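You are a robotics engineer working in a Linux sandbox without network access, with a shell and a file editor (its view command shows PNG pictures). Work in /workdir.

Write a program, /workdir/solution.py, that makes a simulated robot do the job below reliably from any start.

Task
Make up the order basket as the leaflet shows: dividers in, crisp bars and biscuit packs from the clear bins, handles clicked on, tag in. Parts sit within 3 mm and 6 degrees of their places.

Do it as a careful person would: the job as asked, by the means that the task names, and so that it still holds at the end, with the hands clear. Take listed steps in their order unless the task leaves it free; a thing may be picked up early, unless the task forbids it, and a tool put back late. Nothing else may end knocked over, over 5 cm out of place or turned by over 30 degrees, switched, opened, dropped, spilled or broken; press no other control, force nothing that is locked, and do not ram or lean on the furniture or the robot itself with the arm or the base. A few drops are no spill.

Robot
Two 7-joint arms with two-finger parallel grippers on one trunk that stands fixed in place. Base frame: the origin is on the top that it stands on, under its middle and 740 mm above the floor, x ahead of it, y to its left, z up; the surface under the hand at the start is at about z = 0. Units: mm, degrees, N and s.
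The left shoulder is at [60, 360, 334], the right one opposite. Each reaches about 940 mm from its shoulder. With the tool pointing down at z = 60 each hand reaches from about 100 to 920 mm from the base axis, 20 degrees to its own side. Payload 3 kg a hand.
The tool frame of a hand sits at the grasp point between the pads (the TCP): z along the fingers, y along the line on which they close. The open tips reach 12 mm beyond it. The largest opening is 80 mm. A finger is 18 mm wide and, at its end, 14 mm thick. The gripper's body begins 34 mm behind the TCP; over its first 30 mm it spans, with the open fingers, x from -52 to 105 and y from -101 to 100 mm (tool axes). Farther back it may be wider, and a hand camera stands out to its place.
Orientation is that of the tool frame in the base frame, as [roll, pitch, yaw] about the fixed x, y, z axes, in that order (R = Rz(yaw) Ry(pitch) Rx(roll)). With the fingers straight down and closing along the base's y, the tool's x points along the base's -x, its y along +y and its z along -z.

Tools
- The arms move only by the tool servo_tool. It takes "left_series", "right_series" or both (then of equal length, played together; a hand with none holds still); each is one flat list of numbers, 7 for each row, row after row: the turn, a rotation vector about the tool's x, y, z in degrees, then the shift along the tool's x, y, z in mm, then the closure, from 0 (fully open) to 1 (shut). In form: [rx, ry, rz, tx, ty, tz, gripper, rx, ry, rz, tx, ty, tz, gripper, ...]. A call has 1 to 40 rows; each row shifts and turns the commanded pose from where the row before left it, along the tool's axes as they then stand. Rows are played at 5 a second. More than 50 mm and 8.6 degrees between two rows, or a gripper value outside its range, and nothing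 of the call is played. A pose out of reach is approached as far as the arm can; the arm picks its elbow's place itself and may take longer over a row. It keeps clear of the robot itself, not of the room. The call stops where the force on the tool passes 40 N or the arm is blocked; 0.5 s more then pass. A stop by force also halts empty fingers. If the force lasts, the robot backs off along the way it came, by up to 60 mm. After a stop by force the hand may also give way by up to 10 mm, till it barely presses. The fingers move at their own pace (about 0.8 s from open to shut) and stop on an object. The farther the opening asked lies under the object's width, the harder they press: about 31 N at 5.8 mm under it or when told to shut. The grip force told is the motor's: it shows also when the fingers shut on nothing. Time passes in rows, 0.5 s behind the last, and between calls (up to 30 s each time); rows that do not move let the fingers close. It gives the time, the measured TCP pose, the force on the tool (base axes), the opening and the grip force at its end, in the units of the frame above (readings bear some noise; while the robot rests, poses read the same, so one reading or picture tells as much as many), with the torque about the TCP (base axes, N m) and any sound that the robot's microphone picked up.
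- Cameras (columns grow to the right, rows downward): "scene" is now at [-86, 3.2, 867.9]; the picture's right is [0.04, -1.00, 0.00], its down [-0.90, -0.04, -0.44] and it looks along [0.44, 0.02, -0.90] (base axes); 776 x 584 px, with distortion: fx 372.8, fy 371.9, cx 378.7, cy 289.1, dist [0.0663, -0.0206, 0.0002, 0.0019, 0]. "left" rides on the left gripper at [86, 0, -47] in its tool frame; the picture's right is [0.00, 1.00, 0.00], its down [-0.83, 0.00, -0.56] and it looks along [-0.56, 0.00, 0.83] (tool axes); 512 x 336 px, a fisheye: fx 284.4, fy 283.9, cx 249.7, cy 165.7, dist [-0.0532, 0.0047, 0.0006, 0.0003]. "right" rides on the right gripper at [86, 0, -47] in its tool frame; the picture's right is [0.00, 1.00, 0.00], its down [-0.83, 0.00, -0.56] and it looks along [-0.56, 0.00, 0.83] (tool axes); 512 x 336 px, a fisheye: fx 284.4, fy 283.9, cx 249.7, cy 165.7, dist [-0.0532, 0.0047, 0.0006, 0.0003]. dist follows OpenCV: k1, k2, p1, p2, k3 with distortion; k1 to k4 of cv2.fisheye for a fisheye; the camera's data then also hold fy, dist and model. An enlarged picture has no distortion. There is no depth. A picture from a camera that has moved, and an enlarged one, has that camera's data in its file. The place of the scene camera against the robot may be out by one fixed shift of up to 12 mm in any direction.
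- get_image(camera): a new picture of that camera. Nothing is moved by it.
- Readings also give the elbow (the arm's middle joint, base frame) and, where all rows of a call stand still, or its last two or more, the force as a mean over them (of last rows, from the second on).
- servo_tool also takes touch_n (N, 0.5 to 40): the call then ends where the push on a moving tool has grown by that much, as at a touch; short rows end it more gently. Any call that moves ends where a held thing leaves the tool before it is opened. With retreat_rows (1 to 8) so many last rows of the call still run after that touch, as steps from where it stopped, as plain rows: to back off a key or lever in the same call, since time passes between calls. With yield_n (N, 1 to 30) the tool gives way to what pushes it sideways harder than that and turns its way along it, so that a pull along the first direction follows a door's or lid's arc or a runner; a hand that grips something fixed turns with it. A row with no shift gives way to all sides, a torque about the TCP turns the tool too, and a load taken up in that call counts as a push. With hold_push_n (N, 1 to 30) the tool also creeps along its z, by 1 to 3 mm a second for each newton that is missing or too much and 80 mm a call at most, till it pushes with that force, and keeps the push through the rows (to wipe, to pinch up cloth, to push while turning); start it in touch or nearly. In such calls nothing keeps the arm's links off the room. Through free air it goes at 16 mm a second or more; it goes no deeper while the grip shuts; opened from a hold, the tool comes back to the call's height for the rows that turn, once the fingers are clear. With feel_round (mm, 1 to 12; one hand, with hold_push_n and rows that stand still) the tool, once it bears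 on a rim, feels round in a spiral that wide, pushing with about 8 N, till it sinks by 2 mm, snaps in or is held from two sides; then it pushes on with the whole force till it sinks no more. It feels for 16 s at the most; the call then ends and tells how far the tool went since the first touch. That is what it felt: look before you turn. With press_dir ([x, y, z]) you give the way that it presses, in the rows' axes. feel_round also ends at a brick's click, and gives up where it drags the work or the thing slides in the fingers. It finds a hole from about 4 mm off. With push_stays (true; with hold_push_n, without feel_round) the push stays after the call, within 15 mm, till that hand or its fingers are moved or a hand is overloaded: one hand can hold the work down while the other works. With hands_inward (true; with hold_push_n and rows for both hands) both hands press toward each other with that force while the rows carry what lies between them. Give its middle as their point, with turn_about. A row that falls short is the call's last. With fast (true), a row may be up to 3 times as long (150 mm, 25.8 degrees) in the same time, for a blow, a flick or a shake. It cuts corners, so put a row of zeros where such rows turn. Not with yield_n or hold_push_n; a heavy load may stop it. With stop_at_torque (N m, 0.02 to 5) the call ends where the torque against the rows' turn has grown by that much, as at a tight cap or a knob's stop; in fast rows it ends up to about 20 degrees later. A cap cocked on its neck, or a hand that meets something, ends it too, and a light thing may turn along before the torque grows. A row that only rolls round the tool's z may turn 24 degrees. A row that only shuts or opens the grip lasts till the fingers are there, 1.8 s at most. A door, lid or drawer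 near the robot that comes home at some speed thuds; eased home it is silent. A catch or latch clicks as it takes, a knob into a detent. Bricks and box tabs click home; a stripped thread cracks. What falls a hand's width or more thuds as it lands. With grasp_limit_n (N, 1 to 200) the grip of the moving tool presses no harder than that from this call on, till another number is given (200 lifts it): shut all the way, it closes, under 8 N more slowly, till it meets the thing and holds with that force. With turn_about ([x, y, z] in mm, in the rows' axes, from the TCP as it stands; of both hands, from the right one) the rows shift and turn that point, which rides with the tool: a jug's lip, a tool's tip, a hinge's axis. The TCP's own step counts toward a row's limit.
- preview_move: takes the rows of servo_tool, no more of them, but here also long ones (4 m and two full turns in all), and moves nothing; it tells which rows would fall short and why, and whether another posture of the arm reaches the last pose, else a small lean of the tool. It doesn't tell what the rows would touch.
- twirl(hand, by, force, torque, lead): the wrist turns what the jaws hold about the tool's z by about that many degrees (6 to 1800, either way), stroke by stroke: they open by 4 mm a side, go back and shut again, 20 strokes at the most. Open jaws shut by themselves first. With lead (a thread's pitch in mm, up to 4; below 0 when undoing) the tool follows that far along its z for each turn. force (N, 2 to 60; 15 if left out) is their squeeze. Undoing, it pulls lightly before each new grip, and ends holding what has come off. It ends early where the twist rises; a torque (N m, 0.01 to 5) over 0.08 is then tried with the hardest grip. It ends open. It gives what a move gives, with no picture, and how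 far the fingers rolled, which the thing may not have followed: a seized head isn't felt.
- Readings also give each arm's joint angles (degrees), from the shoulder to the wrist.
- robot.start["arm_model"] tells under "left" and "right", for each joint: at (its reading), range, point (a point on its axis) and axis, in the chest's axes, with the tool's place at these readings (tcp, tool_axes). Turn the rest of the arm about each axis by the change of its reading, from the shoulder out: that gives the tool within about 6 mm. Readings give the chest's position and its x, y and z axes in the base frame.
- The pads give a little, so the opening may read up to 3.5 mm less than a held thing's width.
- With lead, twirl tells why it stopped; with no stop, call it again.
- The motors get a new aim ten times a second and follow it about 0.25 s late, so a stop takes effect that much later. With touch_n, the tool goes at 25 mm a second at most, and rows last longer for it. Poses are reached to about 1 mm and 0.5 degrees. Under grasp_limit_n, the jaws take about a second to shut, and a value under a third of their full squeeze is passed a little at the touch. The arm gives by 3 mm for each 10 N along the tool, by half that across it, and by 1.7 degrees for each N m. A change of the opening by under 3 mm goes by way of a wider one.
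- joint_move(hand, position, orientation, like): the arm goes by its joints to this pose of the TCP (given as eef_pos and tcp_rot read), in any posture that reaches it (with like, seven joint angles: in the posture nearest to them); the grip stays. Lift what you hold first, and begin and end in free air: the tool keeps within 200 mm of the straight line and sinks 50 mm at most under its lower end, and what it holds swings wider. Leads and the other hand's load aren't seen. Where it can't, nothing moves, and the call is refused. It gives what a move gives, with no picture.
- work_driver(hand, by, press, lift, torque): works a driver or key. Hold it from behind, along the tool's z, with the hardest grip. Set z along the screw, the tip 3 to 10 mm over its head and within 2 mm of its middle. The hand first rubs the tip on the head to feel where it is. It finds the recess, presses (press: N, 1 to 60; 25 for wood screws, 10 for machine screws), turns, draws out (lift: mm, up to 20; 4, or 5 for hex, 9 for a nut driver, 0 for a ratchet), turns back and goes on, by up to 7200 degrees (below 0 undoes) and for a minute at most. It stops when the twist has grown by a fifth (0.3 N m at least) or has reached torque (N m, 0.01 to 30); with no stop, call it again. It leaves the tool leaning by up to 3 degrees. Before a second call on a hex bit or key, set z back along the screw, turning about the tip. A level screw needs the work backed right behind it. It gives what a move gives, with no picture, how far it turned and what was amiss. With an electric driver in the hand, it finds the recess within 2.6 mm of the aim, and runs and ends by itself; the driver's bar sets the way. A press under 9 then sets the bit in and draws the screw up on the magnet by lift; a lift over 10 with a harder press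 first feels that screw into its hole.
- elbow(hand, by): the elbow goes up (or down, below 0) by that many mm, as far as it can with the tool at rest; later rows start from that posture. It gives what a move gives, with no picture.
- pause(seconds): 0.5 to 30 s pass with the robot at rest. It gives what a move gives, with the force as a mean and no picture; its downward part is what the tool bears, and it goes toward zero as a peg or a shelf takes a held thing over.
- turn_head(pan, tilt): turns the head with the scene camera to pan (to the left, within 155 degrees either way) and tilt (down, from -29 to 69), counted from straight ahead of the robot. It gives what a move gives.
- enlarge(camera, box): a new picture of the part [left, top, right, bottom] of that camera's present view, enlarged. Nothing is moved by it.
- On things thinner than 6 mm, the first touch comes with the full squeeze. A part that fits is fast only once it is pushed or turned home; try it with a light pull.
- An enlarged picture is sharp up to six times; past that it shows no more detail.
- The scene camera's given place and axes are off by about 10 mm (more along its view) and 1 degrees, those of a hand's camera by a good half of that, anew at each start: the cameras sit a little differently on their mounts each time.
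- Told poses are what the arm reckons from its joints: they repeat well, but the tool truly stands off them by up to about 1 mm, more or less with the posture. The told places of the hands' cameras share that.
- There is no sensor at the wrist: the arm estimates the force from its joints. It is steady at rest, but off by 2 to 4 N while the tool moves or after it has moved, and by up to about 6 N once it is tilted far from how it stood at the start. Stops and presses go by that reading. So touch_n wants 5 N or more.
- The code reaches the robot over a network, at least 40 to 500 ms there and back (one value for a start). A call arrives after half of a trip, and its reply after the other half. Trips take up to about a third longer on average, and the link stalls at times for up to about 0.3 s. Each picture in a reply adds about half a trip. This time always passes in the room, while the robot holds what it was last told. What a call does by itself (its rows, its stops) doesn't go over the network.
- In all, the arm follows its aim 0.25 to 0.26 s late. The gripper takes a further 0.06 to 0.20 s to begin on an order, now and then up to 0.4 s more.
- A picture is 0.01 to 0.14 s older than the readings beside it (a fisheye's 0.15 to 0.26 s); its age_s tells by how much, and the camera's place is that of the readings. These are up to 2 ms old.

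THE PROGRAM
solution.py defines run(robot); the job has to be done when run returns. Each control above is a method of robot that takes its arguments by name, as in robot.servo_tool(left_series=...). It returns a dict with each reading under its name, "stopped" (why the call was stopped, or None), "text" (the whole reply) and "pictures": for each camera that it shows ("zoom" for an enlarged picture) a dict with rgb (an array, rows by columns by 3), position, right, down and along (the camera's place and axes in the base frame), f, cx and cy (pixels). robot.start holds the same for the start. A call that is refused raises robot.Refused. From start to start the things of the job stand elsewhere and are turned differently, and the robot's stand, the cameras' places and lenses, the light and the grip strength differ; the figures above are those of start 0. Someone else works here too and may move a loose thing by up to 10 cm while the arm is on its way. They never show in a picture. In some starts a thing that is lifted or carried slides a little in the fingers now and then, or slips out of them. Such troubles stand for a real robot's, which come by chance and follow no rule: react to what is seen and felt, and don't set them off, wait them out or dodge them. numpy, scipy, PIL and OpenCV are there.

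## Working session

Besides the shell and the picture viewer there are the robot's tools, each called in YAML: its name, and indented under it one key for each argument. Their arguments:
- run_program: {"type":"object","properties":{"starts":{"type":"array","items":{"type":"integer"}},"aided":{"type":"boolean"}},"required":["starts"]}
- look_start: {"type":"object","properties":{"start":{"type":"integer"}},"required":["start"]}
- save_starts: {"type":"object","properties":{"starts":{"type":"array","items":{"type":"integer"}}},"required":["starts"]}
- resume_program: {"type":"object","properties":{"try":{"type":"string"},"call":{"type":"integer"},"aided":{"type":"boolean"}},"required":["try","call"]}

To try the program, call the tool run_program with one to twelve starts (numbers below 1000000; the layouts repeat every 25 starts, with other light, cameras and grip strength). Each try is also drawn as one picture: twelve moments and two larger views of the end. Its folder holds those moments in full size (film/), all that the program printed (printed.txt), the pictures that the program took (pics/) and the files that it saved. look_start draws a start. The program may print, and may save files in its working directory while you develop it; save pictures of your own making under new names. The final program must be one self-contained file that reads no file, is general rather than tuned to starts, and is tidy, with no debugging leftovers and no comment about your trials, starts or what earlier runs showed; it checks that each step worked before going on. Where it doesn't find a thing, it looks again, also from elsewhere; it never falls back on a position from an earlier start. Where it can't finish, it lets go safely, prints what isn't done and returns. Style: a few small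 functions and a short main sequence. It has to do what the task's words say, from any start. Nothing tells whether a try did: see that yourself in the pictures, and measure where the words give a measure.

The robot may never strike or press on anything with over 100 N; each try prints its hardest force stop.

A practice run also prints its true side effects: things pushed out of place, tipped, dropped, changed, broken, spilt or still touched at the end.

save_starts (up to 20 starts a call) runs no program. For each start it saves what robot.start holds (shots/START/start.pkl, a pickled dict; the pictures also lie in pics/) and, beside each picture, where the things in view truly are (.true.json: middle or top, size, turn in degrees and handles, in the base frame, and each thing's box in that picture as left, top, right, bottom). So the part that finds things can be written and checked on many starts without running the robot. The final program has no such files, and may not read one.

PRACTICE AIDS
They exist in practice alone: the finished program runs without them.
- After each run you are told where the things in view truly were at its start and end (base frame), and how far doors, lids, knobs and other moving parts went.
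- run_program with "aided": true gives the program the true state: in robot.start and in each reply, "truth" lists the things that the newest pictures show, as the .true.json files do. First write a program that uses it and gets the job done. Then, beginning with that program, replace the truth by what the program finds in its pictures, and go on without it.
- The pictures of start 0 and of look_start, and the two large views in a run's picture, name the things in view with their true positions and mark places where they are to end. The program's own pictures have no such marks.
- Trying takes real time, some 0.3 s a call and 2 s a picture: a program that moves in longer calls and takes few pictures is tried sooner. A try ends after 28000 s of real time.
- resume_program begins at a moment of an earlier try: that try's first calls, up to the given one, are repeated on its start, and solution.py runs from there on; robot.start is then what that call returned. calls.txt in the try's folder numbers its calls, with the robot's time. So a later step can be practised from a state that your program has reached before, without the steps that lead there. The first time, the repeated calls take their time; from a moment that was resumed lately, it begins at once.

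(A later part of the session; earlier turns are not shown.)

```bash
cd /workdir && wc -l src/*.py && cat src/0_head.py src/1_things.py src/2_see.py
```

```text
   74 src/0_head.py
   94 src/1_things.py
  339 src/2_see.py
  171 src/3_arm.py
  109 src/4_move.py
  183 src/5_plan.py
  506 src/6_job.py
 1476 total
"""Makes up the pick-up order basket: dividers, crisp bars, biscuit packs, handles, tag.

Lengths are in mm and angles in degrees; poses are 4 x 4 matrices. A thing's own frame lies under
its middle, with x along its length and z up.
"""
from dataclasses import dataclass
from functools import lru_cache
from itertools import chain, groupby, product

import cv2
import numpy as np
from numpy.linalg import inv, norm
from scipy.ndimage import maximum_filter
from scipy.spatial import ConvexHull
from scipy.spatial.transform import Rotation


class Trouble(Exception):
    """A step did not work out."""


# ---------------------------------------------------------------------------------- geometry

def frame(x=0.0, y=0.0, z=0.0, yaw=0.0, pitch=0.0, roll=0.0):
    angles = np.radians([yaw, pitch, roll])
    (cy, cp, cr), (sy, sp, sr) = np.cos(angles).tolist(), np.sin(angles).tolist()
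    return np.array([[cy * cp, cy * sp * sr - sy * cr, cy * sp * cr + sy * sr, x],
                     [sy * cp, sy * sp * sr + cy * cr, sy * sp * cr - cy * sr, y],
                     [-sp, cp * sr, cp * cr, z],
                     [0, 0, 0, 1]])


def carry(pose, points):
    """The points of a frame, as seen from outside it. Both may be stacks."""
    return points @ np.swapaxes(pose[..., :3, :3], -1, -2) + pose[..., None, :3, 3]


def raised(pose, by):
    return frame(z=by) @ pose


def heading(pose):
    return np.degrees(np.arctan2(pose[1, 0], pose[0, 0]))


def gap(a, b):
    return norm(a[:3, 3] - b[:3, 3])


def turn_between(a, b):
    return Rotation.from_matrix(a[:3, :3].T @ b[:3, :3]).as_rotvec(degrees=True)


def block(pose, half, rounding=0.0):
    """An obstacle: a box about the pose's origin, grown by the rounding."""
    return np.r_[inv(pose)[:3].ravel(), half, rounding]


def floor_at(z):
    return block(frame(z=z - 500), (3000, 3000, 500))


def clearance(centres, radii, blocks):
    """The least distance, up to 50, between balls (..., n, 3) and blocks; below 0 they overlap."""
    def distances(points, blocks):
        into = blocks[:, :12].reshape(-1, 3, 4)
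        out = np.abs(into[..., :3] @ points.T + into[..., 3:]) - blocks[:, 12:15, None]
        return norm(np.maximum(out, 0), axis=1) + np.minimum(out.max(1), 0) - blocks[:, 15:]

    blocks, middles = np.array(blocks), centres.mean(-2, keepdims=True)
    span = (norm(centres - middles, axis=-1) + radii).max()
    near = blocks[distances(middles.reshape(-1, 3), blocks).min(1) < span + 50]
    least = distances(centres.reshape(-1, 3), near).min(0, initial=500).reshape(centres.shape[:-1])
    return np.minimum((least - radii).min(-1), 50)


# ------------------------------------------------------------------------ the things of the job

@dataclass
class Kind:
    count: int
    solids: list                # boxes in its own frame: (middle, half size)
    rests_at: float = 0.0       # height of its foot on the table, in a bin or in its holder
    width: float = 0.0          # between the pads
    grips: tuple = ()           # grasp points: place along its length, height and cost
    stands: bool = False        # it stands in a holder and is put into a slot


def slab(length, width, bottom, top, x=0.0, y=0.0):
    return (x, y, (bottom + top) / 2), (length / 2, width / 2, (top - bottom) / 2)


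def walls(length, width, height):
    """A bin's walls, without their thickness: it is light and gives way to the back of a finger."""
    return ([slab(length, 0.5, 0, height, y=side * (width - 3) / 2) for side in (-1, 1)]
            + [slab(0.5, width, 0, height, x=side * (length - 3) / 2) for side in (-1, 1)])


FLOOR, RIM, SOCKET_TOP, BIN_WALL = 4.0, 66.0, 78.0, 36.0
SOCKETS = list(product((-56, 56), (-81, 81)))
PACKS = ("milk", "peach")
BYSTANDERS = ("posts", "board")     # tall things of the next job on the table
BINS = {"bar bin": (255, 160), "pack bin": (187.5, 187.5)}
PACK = Kind(2, [slab(52, 47, 0, 30), slab(73, 47, 14, 16)], 2, 47, ((0, 30, 0), (0, 34, 0.8), (0, 37, 2.2)))
BAR_FOOT = 41.0                 # half the length of a bar's flat underside
BAR_GRIPS = ([(x, z, cost) for x in (-45, 45) for z, cost in ((27, 0), (30, 1))]
             + [(x, z, cost) for x in (-20, 0, 20) for z, cost in ((28, 0), (32, 0.8), (35, 2.2))])
KINDS = {
    "basket": Kind(1, [slab(372, 16, 0, RIM, y=y) for y in (-80, 80)]
                   + [slab(15, 176, 0, RIM, x=x) for x in (-178.5, 178.5)]
                   + [slab(15.2, 15.2, RIM, SOCKET_TOP, x, y) for x, y in SOCKETS]
                   + [slab(73, 11.2, RIM, SOCKET_TOP, y=81)]),
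    "leaflet": Kind(1, [slab(420, 60, 0, 297, y=30)]),
    "posts": Kind(1, [slab(122, 56, 0, 30)] + [slab(24, 24, 10, 195, x) for x in (-35, 35)]),
    "board": Kind(1, [slab(240, 44, 0, 20), slab(258, 6, 20, 82)]),
    **{name: Kind(1, walls(*size, BIN_WALL)) for name, size in BINS.items()},
    "divider": Kind(2, [slab(142, 4, 0, 56), slab(40, 4, 56, 76)], 8, 4, ((0, 62, 0), (8, 62, 1), (-8, 62, 1)), True),
    "bar": Kind(4, [slab(100, 30, 0, 28), slab(125, 30, 13, 15)], 2, 30, BAR_GRIPS),
    "milk": PACK,
    "peach": PACK,
    "handle": Kind(2, [slab(172, 10, 80, 90)] + [slab(10, 10, 0, 80, x) for x in (-81, 81)],
                   8, 10, ((16, 87, 0), (0, 87, 2)), True),
    "tag": Kind(1, [slab(66, 4, 0, 52)], 8, 4, ((6, 47, 0), (0, 47, 0.5), (12, 47, 0.5)), True),
}

# The leaflet's steps: each part's place in the basket, whose y points to the tag's pocket.
ORDER = ([("divider", frame(x, 0, FLOOR, 90)) for x in (-79, 79)]
         + [("bar", frame(x, 0, FLOOR, 90)) for x in (-56.25, 56.25, -18.75, 18.75)]
         + [("milk", frame(-126, y, FLOOR)) for y in (34, -34)]
         + [("peach", frame(126, y, FLOOR)) for y in (34, -34)]
         + [("handle", frame(x, 0, RIM, 90)) for x in (-56, 56)]
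         + [("tag", frame(0, 81, RIM))])

LEAFLET_LEAN = 27.0


@lru_cache(None)
def kind_balls(kind):
    """A thing as balls (x, y, z, radius) in its own frame."""
    found = []
    for middle, half in KINDS[kind].solids:
        radius = min(half)
        axes = [np.linspace(radius - h, h - radius, int(h / 8) + 2) for h in half]
        found += [(*np.add(middle, point), radius) for point in set(product(*axes))]
    return np.array(found)


@dataclass(eq=False)
class Thing:
    kind: str
    pose: np.ndarray
    votes: float = 0.0          # how sure the pictures are of it

    def blocks(self):
        pose = self.pose @ frame(roll=-LEAFLET_LEAN) if self.kind == "leaflet" else self.pose
        return [block(pose @ frame(*middle), half) for middle, half in KINDS[self.kind].solids] + self.holder()

    def holder(self):
        in_holder = KINDS[self.kind].stands and abs(self.pose[2, 3] - KINDS[self.kind].rests_at) < 2.5
        return [block(self.pose @ frame(z=2), (KINDS[self.kind].solids[0][1][0] + 12, 22, 10))] if in_holder else []

    def cover(self):
        """What hides a part of its outline."""
        return self.blocks()[1:] if self.kind in BYSTANDERS else self.holder()

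    def overlaps(self, blocks):
        cores = carry(self.pose, kind_balls(self.kind)[:, :3])
        return self.kind not in BINS and clearance(cores[cores[:, 2] > 10], 8 if self.holder() else 0, blocks) < 0


# ------------------------------------------------------------------------------------- seeing

# Colours are (red over green, blue over green, lightness), in logarithms against the gripper's white.
# A paint has a cue, which is about 1 higher on it than around it, and its least and greatest colour.
PAINTS = {name: np.array(rows, np.float32) for name, rows in {
    "white": [(-4, 7, 7), (-0.08, -0.08, -0.4), (0.08, 0.12, 9)],
    "dark": [(0, 0, -7), (-9, -9, -9), (9, 9, 9)],
    "black": [(0, 0, -4), (-0.1, -0.1, -9), (0.1, 0.1, -0.55)],
    "slate": [(-5, 5, -3), (-0.13, -0.02, -1.1), (0.04, 0.15, -0.1)],
    "yellow": [(-2, -4, 0), (-0.02, -1.2, -0.6), (0.16, -0.3, 9)],
    "red": [(3, 1, 0), (0.5, -0.25, -9), (9, 0.1, 9)],
    "orange": [(3, -3, 0), (0.15, -1.2, -9), (0.5, -0.25, 9)],
    "teal": [(-4, 2, -1), (-9, -0.25, -9), (0.02, 0.1, 0.05)],
    "pink": [(4, 5, 0), (0.15, 0.06, -9), (0.6, 0.4, 9)],
    "bluish": [(-9, 10, 1), (-0.14, 0.01, -0.6), (0.03, 0.18, 9)],
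    "wood": [(4, -4, -1), (0.07, -0.38, -0.9), (0.26, -0.11, 0.2)],
    "clear": [(-9, 9, 0), (-0.07, -0.09, -0.6), (0.06, 0.09, 9)],
    "cream": [(0, -9, 3), (-0.08, -0.13, -0.5), (0.15, 0.1, 9)],
}.items()}
CAMERA = frame(86, 0, -47, pitch=-34.2) @ frame(yaw=90)      # in the tool's frame; z along the view
CELL = 4


def level(length, width, z, x=0.0, y=0.0):
    """The corners of a level rectangle."""
    return np.array(list(product((x - length / 2, x + length / 2), (y - width / 2, y + width / 2), (z - 0.1, z))))


def plate(length, bottom, top):
    return np.vstack([level(length, 4, bottom), level(length, 4, top)])


def pillow(length, top_length, width, height, bevel):
    """A sealed wrapper: a body that runs out into flat ends."""
    return np.vstack([level(length, width, height / 2), level(top_length, width - 2 * bevel, height),
                      level(top_length, width, height - bevel), level(top_length, width, bevel)])


def bow():
    """The handle: a round tube on two square feet."""
    rings = [(side * (63 + (18 + 5 * np.cos(a)) * np.cos(t)), 5 * np.sin(a), 67 + (18 + 5 * np.cos(a)) * np.sin(t))
             for side, t, a in product((-1, 1), np.linspace(0, np.pi / 2, 7), np.linspace(-np.pi / 2, np.pi / 2, 5))]
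    return np.vstack([rings, level(170, 8, 0.1), level(172, 4, 12), level(162, 10, 12)])


def figure(x, up, length, width, slant):
    """A drawing on the leaflet."""
    return carry(frame(roll=90 - LEAFLET_LEAN) @ frame(x, up, yaw=slant), level(length, width, 0))


# What each kind looks like: convex bodies and their paints.
LABEL = [(level(27.5, 41, 30), "cream"), (level(11, 34, 30, x=4.3), "dark")]
LOOKS = {
    "basket": [(level(372, 176, RIM), "white"), (level(342, 144, RIM), "dark"),
               (level(73.2, 11.2, SOCKET_TOP, y=81), "white"), (level(66.6, 4.6, 76, y=81), "dark")]
    + [(level(8.6, 8.6, 75.5, *at), "dark") for at in SOCKETS],
    "leaflet": [(figure(0, 148.5, 420, 297, 0), "white"), (figure(152, 62, 91, 43, 0), "dark"),
                (figure(48, 68, 78, 39, -16), "dark"), (figure(50, 195, 57, 40, -13), "orange")]
    + [(figure(x, up, 78, 38, -15), "dark") for x, up in ((-151, 188), (-50, 188), (150, 188), (-152, 44))],
    "posts": [(np.vstack([level(122, 56, 0.1), level(122, 56, 8)]), "wood")],
    "board": [(np.vstack([level(240, 44, 0.1), level(240, 44, 20)]), "wood")],
    **{name: [(np.vstack([level(length - cut, width - 8 + cut, z) for cut in (0, 8) for z in (0.1, BIN_WALL)]), "clear")]
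       for name, (length, width) in BINS.items()},
    "handle": [(bow(), "red")],
    "bar": [(pillow(125, 84, 29.2, 28, 4.5), "orange"), (level(60, 20.7, 26.8), "teal")],
    "peach": [(pillow(70, 29, 46, 30, 2), "pink")] + LABEL,
    "milk": [(pillow(70, 29, 46, 30, 2), "bluish")] + LABEL,
    "tag": [(plate(66, 0, 52), "yellow")],
    "divider": [(plate(142, 0, 56), "slate"), (plate(40, 56, 76), "slate")],
    "pads": [(np.array(list(product((-9, 9), (side * 41, side * 49), (-4.5, 10.2)))), "black") for side in (-1, 1)],
}


@lru_cache(None)
def edges(kind):
    """Points along the bodies' edges, as (n, 7, 3): place, step to the next, both faces' normals, paint."""
    found = []
    for corners, paint in LOOKS[kind]:
        hull = ConvexHull(corners)
        for face, corner in product(range(len(hull.simplices)), range(3)):
            other = hull.neighbors[face, corner]
            normals = hull.equations[[face, other], :3]
            a, b = corners[np.delete(hull.simplices[face], corner)]
            if face < other and normals[0] @ normals[1] < 0.9999 and norm(b - a) > 0.5:
                count = int(np.clip(norm(b - a) / 4, 2, 40))
                found += [(a + (b - a) * (i + 0.5) / count, (b - a) / count, *normals, *PAINTS[paint])
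                          for i in range(count)]
    x, y, z = np.array(found)[:, 0].T
    covered = {"pads": abs(y) < 44, "handle": (abs(x) < 76) & (z < 20), "divider": (abs(x) < 19.9) & (abs(z - 56) < 0.2),
               "basket": (z < 70) & ((abs(abs(x) - 56) < 14) | (abs(x) < 56) & (y > 0))}
    return np.array(found)[~covered.get(kind, z < -1)]


def contour(kind, eye):
    """The edge points on the outline as seen from the eye: places, steps, outward directions, paints."""
    places, steps, first, second = edges(kind).swapaxes(0, 1)[:4]
    sight = places - eye
    outward = np.cross(sight, steps)
    outward *= (np.sign((outward * (first + second)).sum(1)) / (norm(outward, axis=1) + 1e-9))[:, None]
    on = (first * sight).sum(1) * (second * sight).sum(1) < 0
    return places[on], steps[on], outward[on], edges(kind)[on, 4:]


def likeness(colours, paints):
    """1 for colours within the paints' range, falling to 0 outside it."""
    beyond = np.maximum(paints[..., 1, :] - colours, colours - paints[..., 2, :]) * np.float32([12, 12, 5])
    return np.clip(1 - np.maximum(np.maximum(beyond[..., 0], beyond[..., 1]), beyond[..., 2]), 0, 1)


def hidden(eye, points, blocks):
    """Which points lie behind a block."""
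    blocks = np.array(blocks)
    into, half = blocks[:, :12].reshape(-1, 3, 4), blocks[:, 12:15, None] + blocks[:, 15:, None]
    origin = (into @ [*eye, 1])[..., None]
    sight = into[..., :3] @ (points - eye).T + 1e-9
    a, b = (-half - origin) / sight, (half - origin) / sight
    enters, leaves = np.minimum(a, b).max(1), np.maximum(a, b).min(1)
    return ((enters < leaves) & (enters > 0) & (enters < 1 - 6 / norm(points - eye, axis=1))).any(0)


class View:
    """A hand camera's picture, with the poses of the camera and the tool."""

    def __init__(self, picture, fix, tool, opening):
        self.lens, self.told = picture, tool @ CAMERA
        self.told[:3, :3] = Rotation.from_matrix(np.c_[picture["right"], picture["down"], picture["along"]]).as_matrix()
        self.tool = self.told @ inv(CAMERA)
        self.hand = [block(tool @ frame(z=-60), (21, 105, 26))] + [
            block(tool @ frame(0, side * (opening / 2 + out), z), half, 1.5)
            for side in (-1, 1) for out, z, half in ((8, 0, (10, 7, 12)), (20, -22, (11, 14, 16)))]
        self.correct(fix)
        rgb = cv2.GaussianBlur(picture["rgb"].astype(np.float32), (0, 0), 0.7)
        gripper = rgb[-len(rgb) // 5:].reshape(-1, 3)
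        white = np.median(gripper[gripper.min(1) >= np.percentile(gripper.min(1), 70)], axis=0)
        self.image = np.log(rgb / (white + 1) + 0.2) @ np.float32([[1, 0, 1 / 3], [-1, -1, 1 / 3], [0, 1, 1 / 3]])

    def correct(self, fix):
        """Sets the camera's pose: the told one, moved by the fix."""
        self.pose = self.told @ fix
        self.corner = np.array([-200, self.pose[1, 3] - 640])

    def pixels(self, pose, points):
        """Where the points of a frame at this pose in the camera's frame show in the picture."""
        x, y, z = carry(pose, points).T
        lens, out = self.lens, np.hypot(x, y) + 1e-9
        angle = np.minimum(np.arctan2(out, z), 1.5)
        scale = angle * np.polyval([*lens["dist"][::-1], 1], angle ** 2) / out
        return np.c_[lens["cx"] + lens["f"] * x * scale, lens["cy"] + lens["fy"] * y * scale]

    def colours(self, pixels):
        return cv2.remap(self.image, pixels.astype(np.float32), None, cv2.INTER_LINEAR, borderValue=(np.nan,) * 3)

    def plan(self, z):
        """The picture laid on the level plane at this height, in cells along x and y from the corner."""
        knots = self.corner + (np.indices((68, 80)).reshape(2, -1).T * 4 + 1.5) * CELL
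        pixels = self.pixels(inv(self.pose) @ frame(z=z), np.pad(knots, ((0, 0), (0, 1))))
        return self.colours(cv2.resize(pixels.reshape(68, 80, 2), None, fx=4, fy=4))


@dataclass
class Sighting:
    pose: np.ndarray
    shown: float        # the share of the outline that is in view
    support: float      # the share of that on which the picture has a fitting edge
    firmness: float     # the same for its sides or for its ends, whichever is less
    matches: tuple


def match(view, kind, pose, reach, blocks):
    """Looks for the picture's edges within reach (mm) of the outline of a thing at this pose."""
    seen = inv(view.pose) @ pose
    places, steps, outward, paints = contour(kind, inv(seen)[:3, 3])
    at = view.pixels(seen, places)
    along, out = view.pixels(seen, places + steps) - at, view.pixels(seen, places + outward) - at
    weights = np.minimum(norm(along, axis=1) / 3, 1)
    along /= norm(along, axis=1, keepdims=True) + 1e-9
    normals = along[:, ::-1] * [1, -1]
    normals *= np.sign((normals * out).sum(1, keepdims=True))
    reaches = np.clip(reach * norm(out, axis=1, keepdims=True), 1.3, 30)
    span = int(reaches.max() + 1)
    lines = at[:, None] + np.arange(-span - 2, span + 3)[:, None] * normals[:, None]
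    colours = sum(view.colours(lines + shift * along[:, None]) for shift in (-1, 0, 1)) / 3
    contrast = ((colours[:, :-2] - colours[:, 2:]) * paints[:, :1]).sum(2)
    before, here, after = contrast[:, :-2], contrast[:, 1:-1], contrast[:, 2:]
    peaks = (here >= before) & (here > after) & (here > 0.12)
    offsets = np.arange(-span, span + 1) + (after - before) / np.where(peaks, 4 * here - 2 * (before + after), np.inf)
    strength = np.tanh(here * 2) * likeness(colours[:, :-4], paints[:, None])
    merit = np.where(peaks & (np.abs(offsets) < reaches), strength * np.exp(-0.5 * (offsets / reaches) ** 2), 0)
    shown = np.isfinite(here[:, span])
    if kind != "pads":
        shown &= ~hidden(view.pose[:3, 3], carry(pose, places), blocks + view.hand)
    found = np.flatnonzero(shown & (merit.max(1) > 0))
    best = found, merit.argmax(1)[found]
    matches = (places[found], normals[found], at[found] + offsets[best][:, None] * normals[found],
               weights[found] * strength[best])
    fitting, ends = np.minimum(strength[best] * 2, 1), np.abs(steps[:, 0]) < norm(steps, axis=1) / 2
    support, *parts = [(some[found] @ fitting) / (some[shown].sum() + 1)
                       for some in (weights, weights * ends, weights * ~ends)]
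    return Sighting(pose, weights[shown].sum() / weights.sum(), support, min(parts), matches)


def misses(view, seen, matches):
    places, normals, pixels, _ = matches
    return ((view.pixels(seen, places) - pixels) * normals).sum(1)


def adjust(misses_at, weights, change, doubt, scale):
    """The change that best removes the misses, but for those far over the scale; doubt is how large it may be."""
    stiffness = np.diag(1 / np.square(doubt))
    for _ in range(3):
        now = misses_at(change)
        slopes = np.array([misses_at(change + step) - now for step in np.eye(len(change)) / 100]) * 100
        pulls = slopes * weights / (1 + (now / scale) ** 2)
        change = change - np.linalg.solve(pulls @ slopes.T + stiffness, pulls @ now + stiffness @ change)
    return change


def align(view, kind, pose, doubt, blocks, reaches=(7, 4, 2.5, 1.5)):
    """Fits a thing's outline to the picture. doubt is for x, y, z, yaw, pitch and roll in its own frame."""
    change, seen = np.zeros(6), inv(view.pose) @ pose
    for reach in reaches:
        matches = match(view, kind, pose @ frame(*change), reach, blocks).matches
        change = adjust(lambda c: misses(view, seen @ frame(*c), matches), matches[3], change, doubt,
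                        0.4 + reach / 4)
    return match(view, kind, pose @ frame(*change), 1.5, blocks)


@lru_cache(None)
def pattern(kind):
    """Pairs of points just inside and just outside a thing's outline, with their paints."""
    lean = LEAFLET_LEAN if kind == "leaflet" else 0 if KINDS[kind].stands else 90
    places, steps, outward, paints = contour(kind, (frame(roll=-lean) @ [300, -1e6, 400, 1])[:3])
    marks = np.cumsum(norm(steps, axis=1) * ((places[:, 2] > 14) | (kind in BYSTANDERS)))
    pick = np.searchsorted(marks, np.linspace(1, marks[-1] - 1, int(np.clip(marks[-1] / 14, 20, 70))))
    margin = (8 if kind in ("basket", "leaflet") else 4.5) * outward[pick]
    return places[pick] - margin, places[pick] + margin, paints[pick]


def suspects(view, kind):
    """The poses on the table at which the picture is most like a thing of this kind."""
    (inner, outer, paints), z = pattern(kind), KINDS[kind].rests_at
    step = min(np.degrees(1.4 * norm(outer[0] - inner[0]) / 2 / norm(inner[:, :2], axis=1).max()), 12)
    yaws = np.arange(*{"leaflet": (-120, -60), "milk": (-180, 180), "pack bin": (-90, 0)}.get(kind, (-180, 0)), step)
    border, maps = 72, {}

    def shifted(point, paint):
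        key = round((point[2] + z) / 6) * 6, paint.tobytes()
        if key not in maps:
            plan = view.plan(key[0])
            layers = np.float32([plan @ paint[0], likeness(plan, paint)])
            maps[key] = np.pad(layers, ((0, 0), (border, border), (border, border)), constant_values=np.nan)
        row, column = np.round(point[:2] / CELL).astype(int) + border
        return maps[key][:, row:row - 2 * border, column:column - 2 * border]

    scores = np.zeros((len(yaws), *view.plan(0).shape[:2]), np.float32)
    for score, yaw in zip(scores, yaws):
        for a, b, paint in zip(carry(frame(yaw=yaw), inner), carry(frame(yaw=yaw), outer), paints):
            (cue, like), around = shifted(a, paint), shifted(b, paint)[0]
            score += cv2.patchNaNs(np.clip(cue - around, -1, 1) * like, 0)
    best = scores.max(0) / len(paints)
    tops = np.argwhere((best == maximum_filter(best, 7)) & (best > 0.2))
    tops = sorted(tops, key=lambda top: -best[tuple(top)])[:KINDS[kind].count + 3]
    return [frame(*view.corner + top * CELL, z, yaws[scores[:, top[0], top[1]].argmax()]) for top in tops]


RESTING = (10, 10, 1.5, 5, 0.3, 0.3)
ROUGHLY = (10, 10, 10, 5, 1, 1)


def sight(view, thing, blocks, doubt=RESTING, **options):
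    """Aligns a thing with the picture; a pack's print may lie either way round."""
    sightings = []
    for flip in (0, 180) if thing.kind in PACKS else (0,):
        sightings.append(align(view, thing.kind, thing.pose @ frame(yaw=flip), doubt, blocks + thing.cover(), **options))
        sightings[-1].pose = sightings[-1].pose @ frame(yaw=flip)
    return max(sightings, key=lambda seen: seen.support)


def sight_near(view, thing, blocks, doubt, moves):
    """The best sighting of a thing that may have made one of these moves, or None."""
    sightings = [sight(view, Thing(thing.kind, thing.pose @ move), blocks, doubt) for move in [frame(), *moves]]
    best = max(sightings, key=lambda seen: seen.support + seen.firmness)
    return best if best.support > 0.4 and best.firmness > 0.3 and best.shown > 0.7 else None


def upright(pose, z):
    return frame(*pose[:2, 3], z, heading(pose))


def weigh(views, thing, blocks):
    """The thing as the views have it, with their votes for or against it."""
    votes, best = 0.0, (0, thing.pose)
    for view in views:
        if match(view, thing.kind, thing.pose, 1, blocks + thing.cover()).shown > 0.3:
            seen = sight(view, thing, blocks)
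            weight = seen.shown ** 2 * min(1, 450 / gap(view.pose, thing.pose)) ** 2
            support = seen.support if gap(seen.pose, thing.pose) < 15 else 0
            votes += weight * (max(support, 0.35) - 0.55)
            best = max(best, (weight * (support - 0.55), seen.pose), key=lambda entry: entry[0])
    return Thing(thing.kind, upright(best[1], KINDS[thing.kind].rests_at), votes)


def find(views, kind, blocks, doubt=RESTING):
    """The things of a kind that the views show, the surest first; none of them lies in a block."""
    sightings = [sight(view, Thing(kind, pose @ frame(yaw=flip)), blocks, doubt, reaches=(10, 6, 3.5, 2))
                 for view in views for pose in suspects(view, kind) for flip in (0, 180)[:1 + (kind == "basket")]]
    poses = []
    for seen in sorted(sightings, key=lambda seen: -seen.support * seen.shown ** 0.5):
        known = any(gap(seen.pose, pose) < 10 and norm(turn_between(seen.pose, pose)) < 10 for pose in poses)
        if seen.support > 0.55 and seen.shown > 0.35 and not known:
            poses.append(seen.pose)
    found = []
    for thing in sorted((weigh(views, Thing(kind, pose), blocks) for pose in poses), key=lambda thing: -thing.votes):
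        if thing.votes > 0.04 and not thing.overlaps(blocks + [b for other in found for b in other.blocks()]):
            found.append(thing)
    return found


def calibrate(views, basket):
    """How a camera truly sits against its told place, by the basket and the open pads; None if they do not tell."""
    def misses_at(change):
        fix, placed = frame(*change[:6]), basket @ frame(*change[6:8], 0, change[8])
        return np.concatenate([misses(view, inv(view.told @ fix) @ (view.tool if kind == "pads" else placed), matches)
                               for view, kind, matches in marks])

    change, marks = np.zeros(9), []
    for kind, reaches in (("basket", (20, 14, 9, 6, 4, 2.5, 1.5)), ("pads", (7, 4, 2.5, 1.5))):
        for view in views:
            view.correct(frame(*change[:6]))
            seen = align(view, kind, view.tool if kind == "pads" else basket, ROUGHLY, [], reaches)
            marks += [(view, kind, seen.matches)] * bool(seen.support > 0.62 and seen.shown > 0.5)
        if len(marks) < 3:
            return None
        for scale in (30, 3, 0.7):
            change = adjust(misses_at, np.concatenate([matches[3] for *_, matches in marks]), change,
                            (8, 8, 8, 1, 1, 1, 30, 30, 10), scale)
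    return frame(*change[:6]) if np.median(np.abs(misses_at(change))) < 0.6 else None
```

```bash
cd /workdir && cat src/3_arm.py src/4_move.py
```

```text
# --------------------------------------------------------------------------------------- arms

DOWN = frame(roll=180)
FULL_OPENING = 80.0
MAST = [block(frame(z=55), (0, 0, 55), 58), block(frame(-55, 0, 480, pitch=-7), (0, 0, 420), 40)]
SHOULDER = [block(frame(), (70, 0, 0), 86), block(frame(z=-167), (0, 0, 167), 86)]      # x along its hinge
FIXED = MAST + [floor_at(0)] + [part for y in (360, -360) for part in (
    block(frame(60, y, 167), (0, 0, 167), 68), block(frame(60, y, 334), (0, 0, 0), 90),
    block(frame(15, y, 10), (85, 60, 10), 35))]
TRAVEL_HEIGHT = 200.0


def balls(radius, xs, ys, zs):
    return [(*centre, radius) for centre in product(xs, ys, zs)]


PALM = np.array(balls(10, (-8, 8), np.linspace(-91, 91, 24), (-44,))
                + balls(21, (0,), np.linspace(-81, 81, 10), (-64, -92))
                + balls(32, (0,), (-50, 0, 50), (-92,)) + balls(20, (0,), (-80, 72), (-130,))
                + balls(6, (-46, -36), (-11, 0, 11), (-49, -63, -77))
                + balls(19, (91,), (0,), (-65,)) + balls(10, (45,), (0,), (-84,))
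                + balls(10, (62,), (0,), (-77,)) + balls(48, (0,), (0,), (-135, -165)))


@lru_cache(None)
def hand_balls(opening):
    """The hand as balls (x, y, z, radius) in the tool's frame."""
    section = [(out, z) for z, outs in ((7.5, (4.5, 10)), (1.5, (4.5, 12)), (-4.5, (5, 14)), (-10.5, (9, 16)),
                                        (-17, (13, 19)), (-23, (15, 21)), (-29, (15, 22))) for out in outs]
    fingers = [(x, side * (opening / 2 + out), z, 4.5) for side, x, (out, z) in product((-1, 1), (-5, 5), section)]
    return np.vstack([PALM, fingers])


def load_balls(kind, in_hand):
    """A held part as balls in the tool's frame."""
    found = kind_balls(kind)
    return np.c_[carry(in_hand, found[:, :3]), found[:, 3]]


def hand_clearance(poses, shape, blocks):
    return clearance(carry(np.asarray(poses), shape[:, :3]), shape[:, 3], blocks)


class Linkage:
    """An arm's kinematics, and the search for postures and for ways between them."""

    LINK_RADII = np.array([70, 75, 85, 70, 62, 55, 52, 52, 55, 50])

    def __init__(self, start, side):
        model = start["arm_model"][side]
        self.zero = np.array(model["at"])
        self.low, self.high = np.array(model["range"]).T
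        self.points = np.array(model["point"]) + start["chest position"]
        self.axes = np.array(model["axis"]) / norm(model["axis"], axis=1)[:, None]
        self.twists = np.zeros((7, 1, 4, 4))
        self.twists[:, 0, :3, :3] = np.cross(np.eye(3), self.axes[:, None])
        self.twists[:, 0, :3, 3] = np.cross(self.points, self.axes)
        self.tool = told_pose(start, side)
        other_y = -self.points[0, 1]
        self.others = MAST + [block(frame(60, other_y, 334), (70, 0, 0), 98),
                              block(frame(60, other_y, 350), (0, 0, 350), 104)]
        self.easy = np.array([0, 0, 0, 120, 0, 50, -20.0])
        spread = np.random.default_rng(0).uniform(-1, 1, (30, 7))
        self.seeds = self.easy + spread * [110, 40, 110, 45, 160, 60, 150]

    def chain(self, q):
        """For postures (n, 7): a point on each joint's axis, the axes and the tool's pose."""
        angles = np.radians(q - self.zero).T[..., None, None]
        moved = np.eye(4) + np.sin(angles) * self.twists + (1 - np.cos(angles)) * (self.twists @ self.twists)
        for joint in range(1, 7):
            moved[joint] = moved[joint - 1] @ moved[joint]
        points = np.einsum("jnab,jb->nja", moved[..., :3, :3], self.points) + moved[..., :3, 3].swapaxes(0, 1)
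        return points, np.einsum("jnab,jb->nja", moved[..., :3, :3], self.axes), moved[6] @ self.tool

    def links(self, q):
        """Balls along the arm from the shoulder to the wrist, the shoulder's pose and the tool's."""
        points, axes, tool = self.chain(q)
        shoulder, elbow, wrist = points[:, 1], points[:, 3], points[:, 4]
        flange = tool[:, :3, 3] - 207 * tool[:, :3, 2]
        along = [shoulder + t * (points[:, 2] - shoulder) for t in (0.45, 0.8)]
        along += [elbow + t * (wrist - elbow) for t in (0, 0.28, 0.55, 0.85)]
        along += [wrist - 75 * axes[:, 5], wrist + 65 * axes[:, 5], flange, flange - 45 * tool[:, :3, 2]]
        swung = [frame(*self.points[0], np.degrees(np.arctan2(y, x))) for x, y, _ in axes[:, 1]]
        return np.stack(along, 1), np.array(swung), tool

    def room_left(self, q, shape, blocks):
        """How far the arm with this hand keeps from the blocks, and from where it would be too near the robot."""
        centres, swung, tool = self.links(q)
        far_end = np.concatenate([centres[:, 5:], carry(tool, PALM[:, :3])], 1)
        radii = np.r_[self.LINK_RADII[5:], PALM[:, 3]]
        return np.minimum.reduce([
            clearance(centres, self.LINK_RADII, blocks + self.others + [floor_at(0)]),
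            hand_clearance(tool, shape, blocks + FIXED), clearance(far_end, radii, self.others),
            clearance(carry(inv(swung), far_end), radii, SHOULDER)])

    def solve(self, q, pose, steps, ease):
        """Postures near q that reach the pose, eased away from the joints' limits, and their miss."""
        for step in range(steps):
            points, axes, tool = self.chain(q)
            miss = np.c_[(pose[:3, 3] - tool[:, :3, 3]) / 250,
                         Rotation.from_matrix(pose[:3, :3] @ tool[:, :3, :3].swapaxes(1, 2)).as_rotvec()]
            jac = np.concatenate([np.cross(axes, tool[:, None, :3, 3] - points) / 250, axes], 2)
            weight = np.clip(np.minimum(q - self.low, self.high - q) / 10, 0.1, 1)[:, :, None]
            back = weight * jac @ inv(jac.swapaxes(1, 2) @ (weight * jac) + 3e-4 * np.eye(6))
            wish = (np.exp((self.low - q) / 10) - np.exp((q - self.high) / 10)
                    + (self.easy - q) * [6, 0, 6, 0, 6, 0, 1] / 1e4) * ease * (step < steps - 4)
            miss_left = miss - np.einsum("nji,nj->ni", jac, wish)
            change = np.degrees(wish + np.einsum("nji,ni->nj", back, miss_left))
            change /= np.maximum(1, np.abs(change).max(1) / 25)[:, None]
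            q = np.clip(q + change, self.low, self.high)
        return q, norm(miss, axis=1) * 250

    def posture(self, poses, blocks, now, spare=0):
        """The best posture at the end of a row of poses that the arm can follow: (posture, cost, pose) or None.

        The last poses, as many as are spare, may be left out at a cost.
        """
        q, strain, best = np.vstack([now, self.seeds]), 0.0, None
        for index, pose in enumerate(poses):
            if norm(pose[:3, 3] - 207 * pose[:3, 2] - self.points[0]) > 795:
                break
            before, left_out = q, len(poses) - 1 - index
            q, miss = self.solve(q, pose, 9 if index else 32, 0.15 if index else 0.5)
            margin = np.minimum(q - self.low, self.high - q).min(1)
            strain = np.maximum(strain, np.maximum(0, 12 - margin) / 4 + np.maximum(0, 50 - q[:, 3]) / 15)
            good = (miss < 1.5) & (margin > 2.5) & (q[:, 5] < 125) & (q[:, 3] > 32)
            good &= (np.abs(q - before).max(1) < 40) | (index == 0)
            if good.any():
                good[good] = self.room_left(q[good], PALM[-2:], blocks) > 8
            q, strain = q[good], strain[good]
            if not len(q):
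                break
            cost = strain + np.abs(q - self.easy) @ [0.5, 0, 2, 0, 4, 0, 0.5] / 400 + 1.5 * left_out
            choice = np.argmin(cost + np.abs(q - now).max(1) / 200)
            if left_out <= spare and (not best or cost[choice] < best[1]):
                best = q[choice], cost[choice], pose
        return best

    def route(self, start, goal, shape, blocks):
        """Postures that lead from start to goal in clear straight moves of the joints, high over the table."""
        ends = np.array([start, goal])
        tools = self.chain(ends)[2]
        blocks = blocks + [floor_at(min(150, (carry(tools, shape[:, :3])[..., 2] - shape[:, 3]).min() - 25))]
        at_ends = self.room_left(ends, shape, blocks)

        def clear(*stops):
            line = np.vstack([np.linspace(a, b, 4 + int(np.abs(b - a).max() / 5)) for a, b in zip(stops, stops[1:])])
            away = norm(self.chain(line)[2][:, None, :3, 3] - tools[:, :3, 3], axis=2)
            return np.all(self.room_left(line, shape, blocks) > (at_ends - 4 + away / 8).min(1).clip(None, 20))

        def lifted(q, by):
            return self.solve(q[None], raised(self.chain(q[None])[2][0], by), 15, 0.2)[0][0]

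        ways = [[]] + [[lifted((start + goal) / 2, by)] for by in (80, 160, 260)]
        ways += [[lifted(start, by), lifted(goal, by)] for by in (80, 180)]
        rng = np.random.default_rng(0)
        for spread in np.linspace(5, 40, 200):
            shift = rng.normal(0, spread, 7) - [0, spread / 2, 0, spread, 0, 0, 0]
            ways.append([np.clip(start + t * (goal - start) + shift, self.low + 6, self.high - 6)
                         for t in ((0.2, 0.8), (0, 1))[len(ways) % 2]])
        for way in ways:
            if at_ends[1] > -2 and clear(start, *way, goal):
                return way + [goal]
        raise Trouble("no clear way for the arm")


def told_pose(reading, side):
    roll, pitch, yaw = reading[side + "_tcp_rot"]
    return frame(*reading[side + "_eef_pos"], yaw, pitch, roll)


LOOKOUTS = [np.array([swing, 0, 0, 100, 0, 112, 0.0]) for swing in (60, 15, -35, -90)]
PARKED = LOOKOUTS[-1]


class Arm:
    """One arm: its latest readings, what it holds and its moves."""

    def __init__(self, robot, side):
        self.robot, self.side = robot, side
        self.linkage = Linkage(robot.start, side)
        self.aim = told_pose(robot.start, side)
        self.asked_opening = FULL_OPENING
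        self.held, self.in_hand, self.hold = None, None, None
        self.way_back, self.failed_puts = None, 0
        self.camera_fix, self.clicks = np.eye(4), 0
        self.note(robot.start)

    def note(self, reply):
        """Takes over the readings of a reply, and tells whether the move went to its end."""
        self.pose = told_pose(reply, self.side)
        self.joints = np.array(reply[self.side + "_joint angles"])
        self.opening = reply[self.side + "_opening"]
        self.force = np.array(reply[self.side + "_wrist_force"])
        self.reply = reply
        self.clicks += any(sound in (reply.get("heard") or "") for sound in ("snap", "click"))
        arrived = not reply["stopped"] and gap(self.pose, self.aim) < 5
        if not arrived:
            self.aim = self.pose
        return arrived

    def play(self, rows, **options):
        closure = 1 - self.asked_opening / FULL_OPENING
        series = [float(value) for row in rows for value in (*row, closure)]
        return self.note(self.robot.servo_tool(**{self.side + "_series": series}, **options))

    def move(self, *poses, speed=150, **options):
        """Goes in straight lines through the poses; False if it was stopped on the way."""
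        rows = []
        for pose in poses:
            turn, shift = turn_between(self.aim, pose), pose[:3, 3] - self.aim[:3, 3]
            count = int(max(norm(shift), 5 * norm(turn)) / speed * 5) + 1
            for index in range(count):
                axes = self.aim[:3, :3] @ Rotation.from_rotvec(turn * index / count, degrees=True).as_matrix()
                rows.append([*turn / count, *shift @ axes / count])
            self.aim = pose
        return self.play(rows, **options)

    def go(self, *poses, **options):
        if not self.move(*poses, **options):
            raise Trouble("the arm was stopped: %s" % (self.reply["stopped"] or "out of reach"))

    def grip(self, opening, **options):
        self.asked_opening = min(opening, FULL_OPENING)
        self.play([np.zeros(6)], **options)

    def shape(self):
        hand = hand_balls(self.opening)
        return np.vstack([hand, load_balls(self.held.kind, self.in_hand)]) if self.held else hand

    def blocks(self):
        centres, _, tool = self.linkage.links(self.joints[None])
        hand = block(tool[0] @ frame(25, 0, -80), (80, 100, 95), 25)
        return [hand] + [block(frame(*centre), (0, 0, 0), radius + 25)
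                         for centre, radius in zip(centres[0], Linkage.LINK_RADII)]

    def travel(self, posture, blocks, pose=None):
        """Goes by the joints to a posture."""
        stops = [self.joints] + self.linkage.route(self.joints, posture, self.shape(), blocks)
        steps = np.vstack([np.linspace(a, b, int(np.abs(b - a)[:6].max() / 65) + 2)[1:]
                           for a, b in zip(stops, stops[1:])])
        for step in steps[:-1]:
            self.swing(step)
        self.swing(posture, pose)

    def swing(self, posture, pose=None, halvings=2):
        """One move by the joints; if the robot finds no way for it, it is made in halves."""
        pose = self.linkage.chain(posture[None])[2][0] if pose is None else pose
        angles = Rotation.from_matrix(pose[:3, :3]).as_euler("xyz", degrees=True)
        try:
            reply = self.robot.joint_move(hand=self.side, position=pose[:3, 3].tolist(),
                                          orientation=angles.tolist(), like=posture.tolist())
        except self.robot.Refused as refusal:
            if not halvings:
                raise Trouble("the move was refused: %s" % refusal)
            self.swing((self.joints + posture) / 2, None, halvings - 1)
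            return self.swing(posture, pose, halvings - 1)
        self.aim = pose
        if not self.note(reply):
            raise Trouble("the arm was stopped: %s" % reply["stopped"])

    def park(self, blocks):
        if np.abs(self.joints - PARKED).max() > 15:
            self.travel(PARKED, blocks)

    def look(self):
        picture = self.robot.get_image(camera=self.side)["pictures"][self.side]
        return View(picture, self.camera_fix, self.pose, self.opening)

    def look_at(self, point, turn, distance, blocks):
        """A view of a point from above, or None; turn swings the hand round it, from the shoulder's side."""
        back = np.degrees(np.arctan2(*(self.linkage.points[0] - point)[1::-1]))
        for slant in (-14, -34, 0, -44):
            pose = frame(*point, back + turn) @ DOWN @ frame(pitch=slant) @ frame(z=-distance, yaw=90) @ inv(CAMERA)
            found = self.linkage.posture([pose], blocks, self.joints)
            if found and found[1] < 2 and self.linkage.room_left(found[0][None], self.shape(), blocks) > 20:
                self.travel(found[0], blocks, pose)
                return self.look()
```

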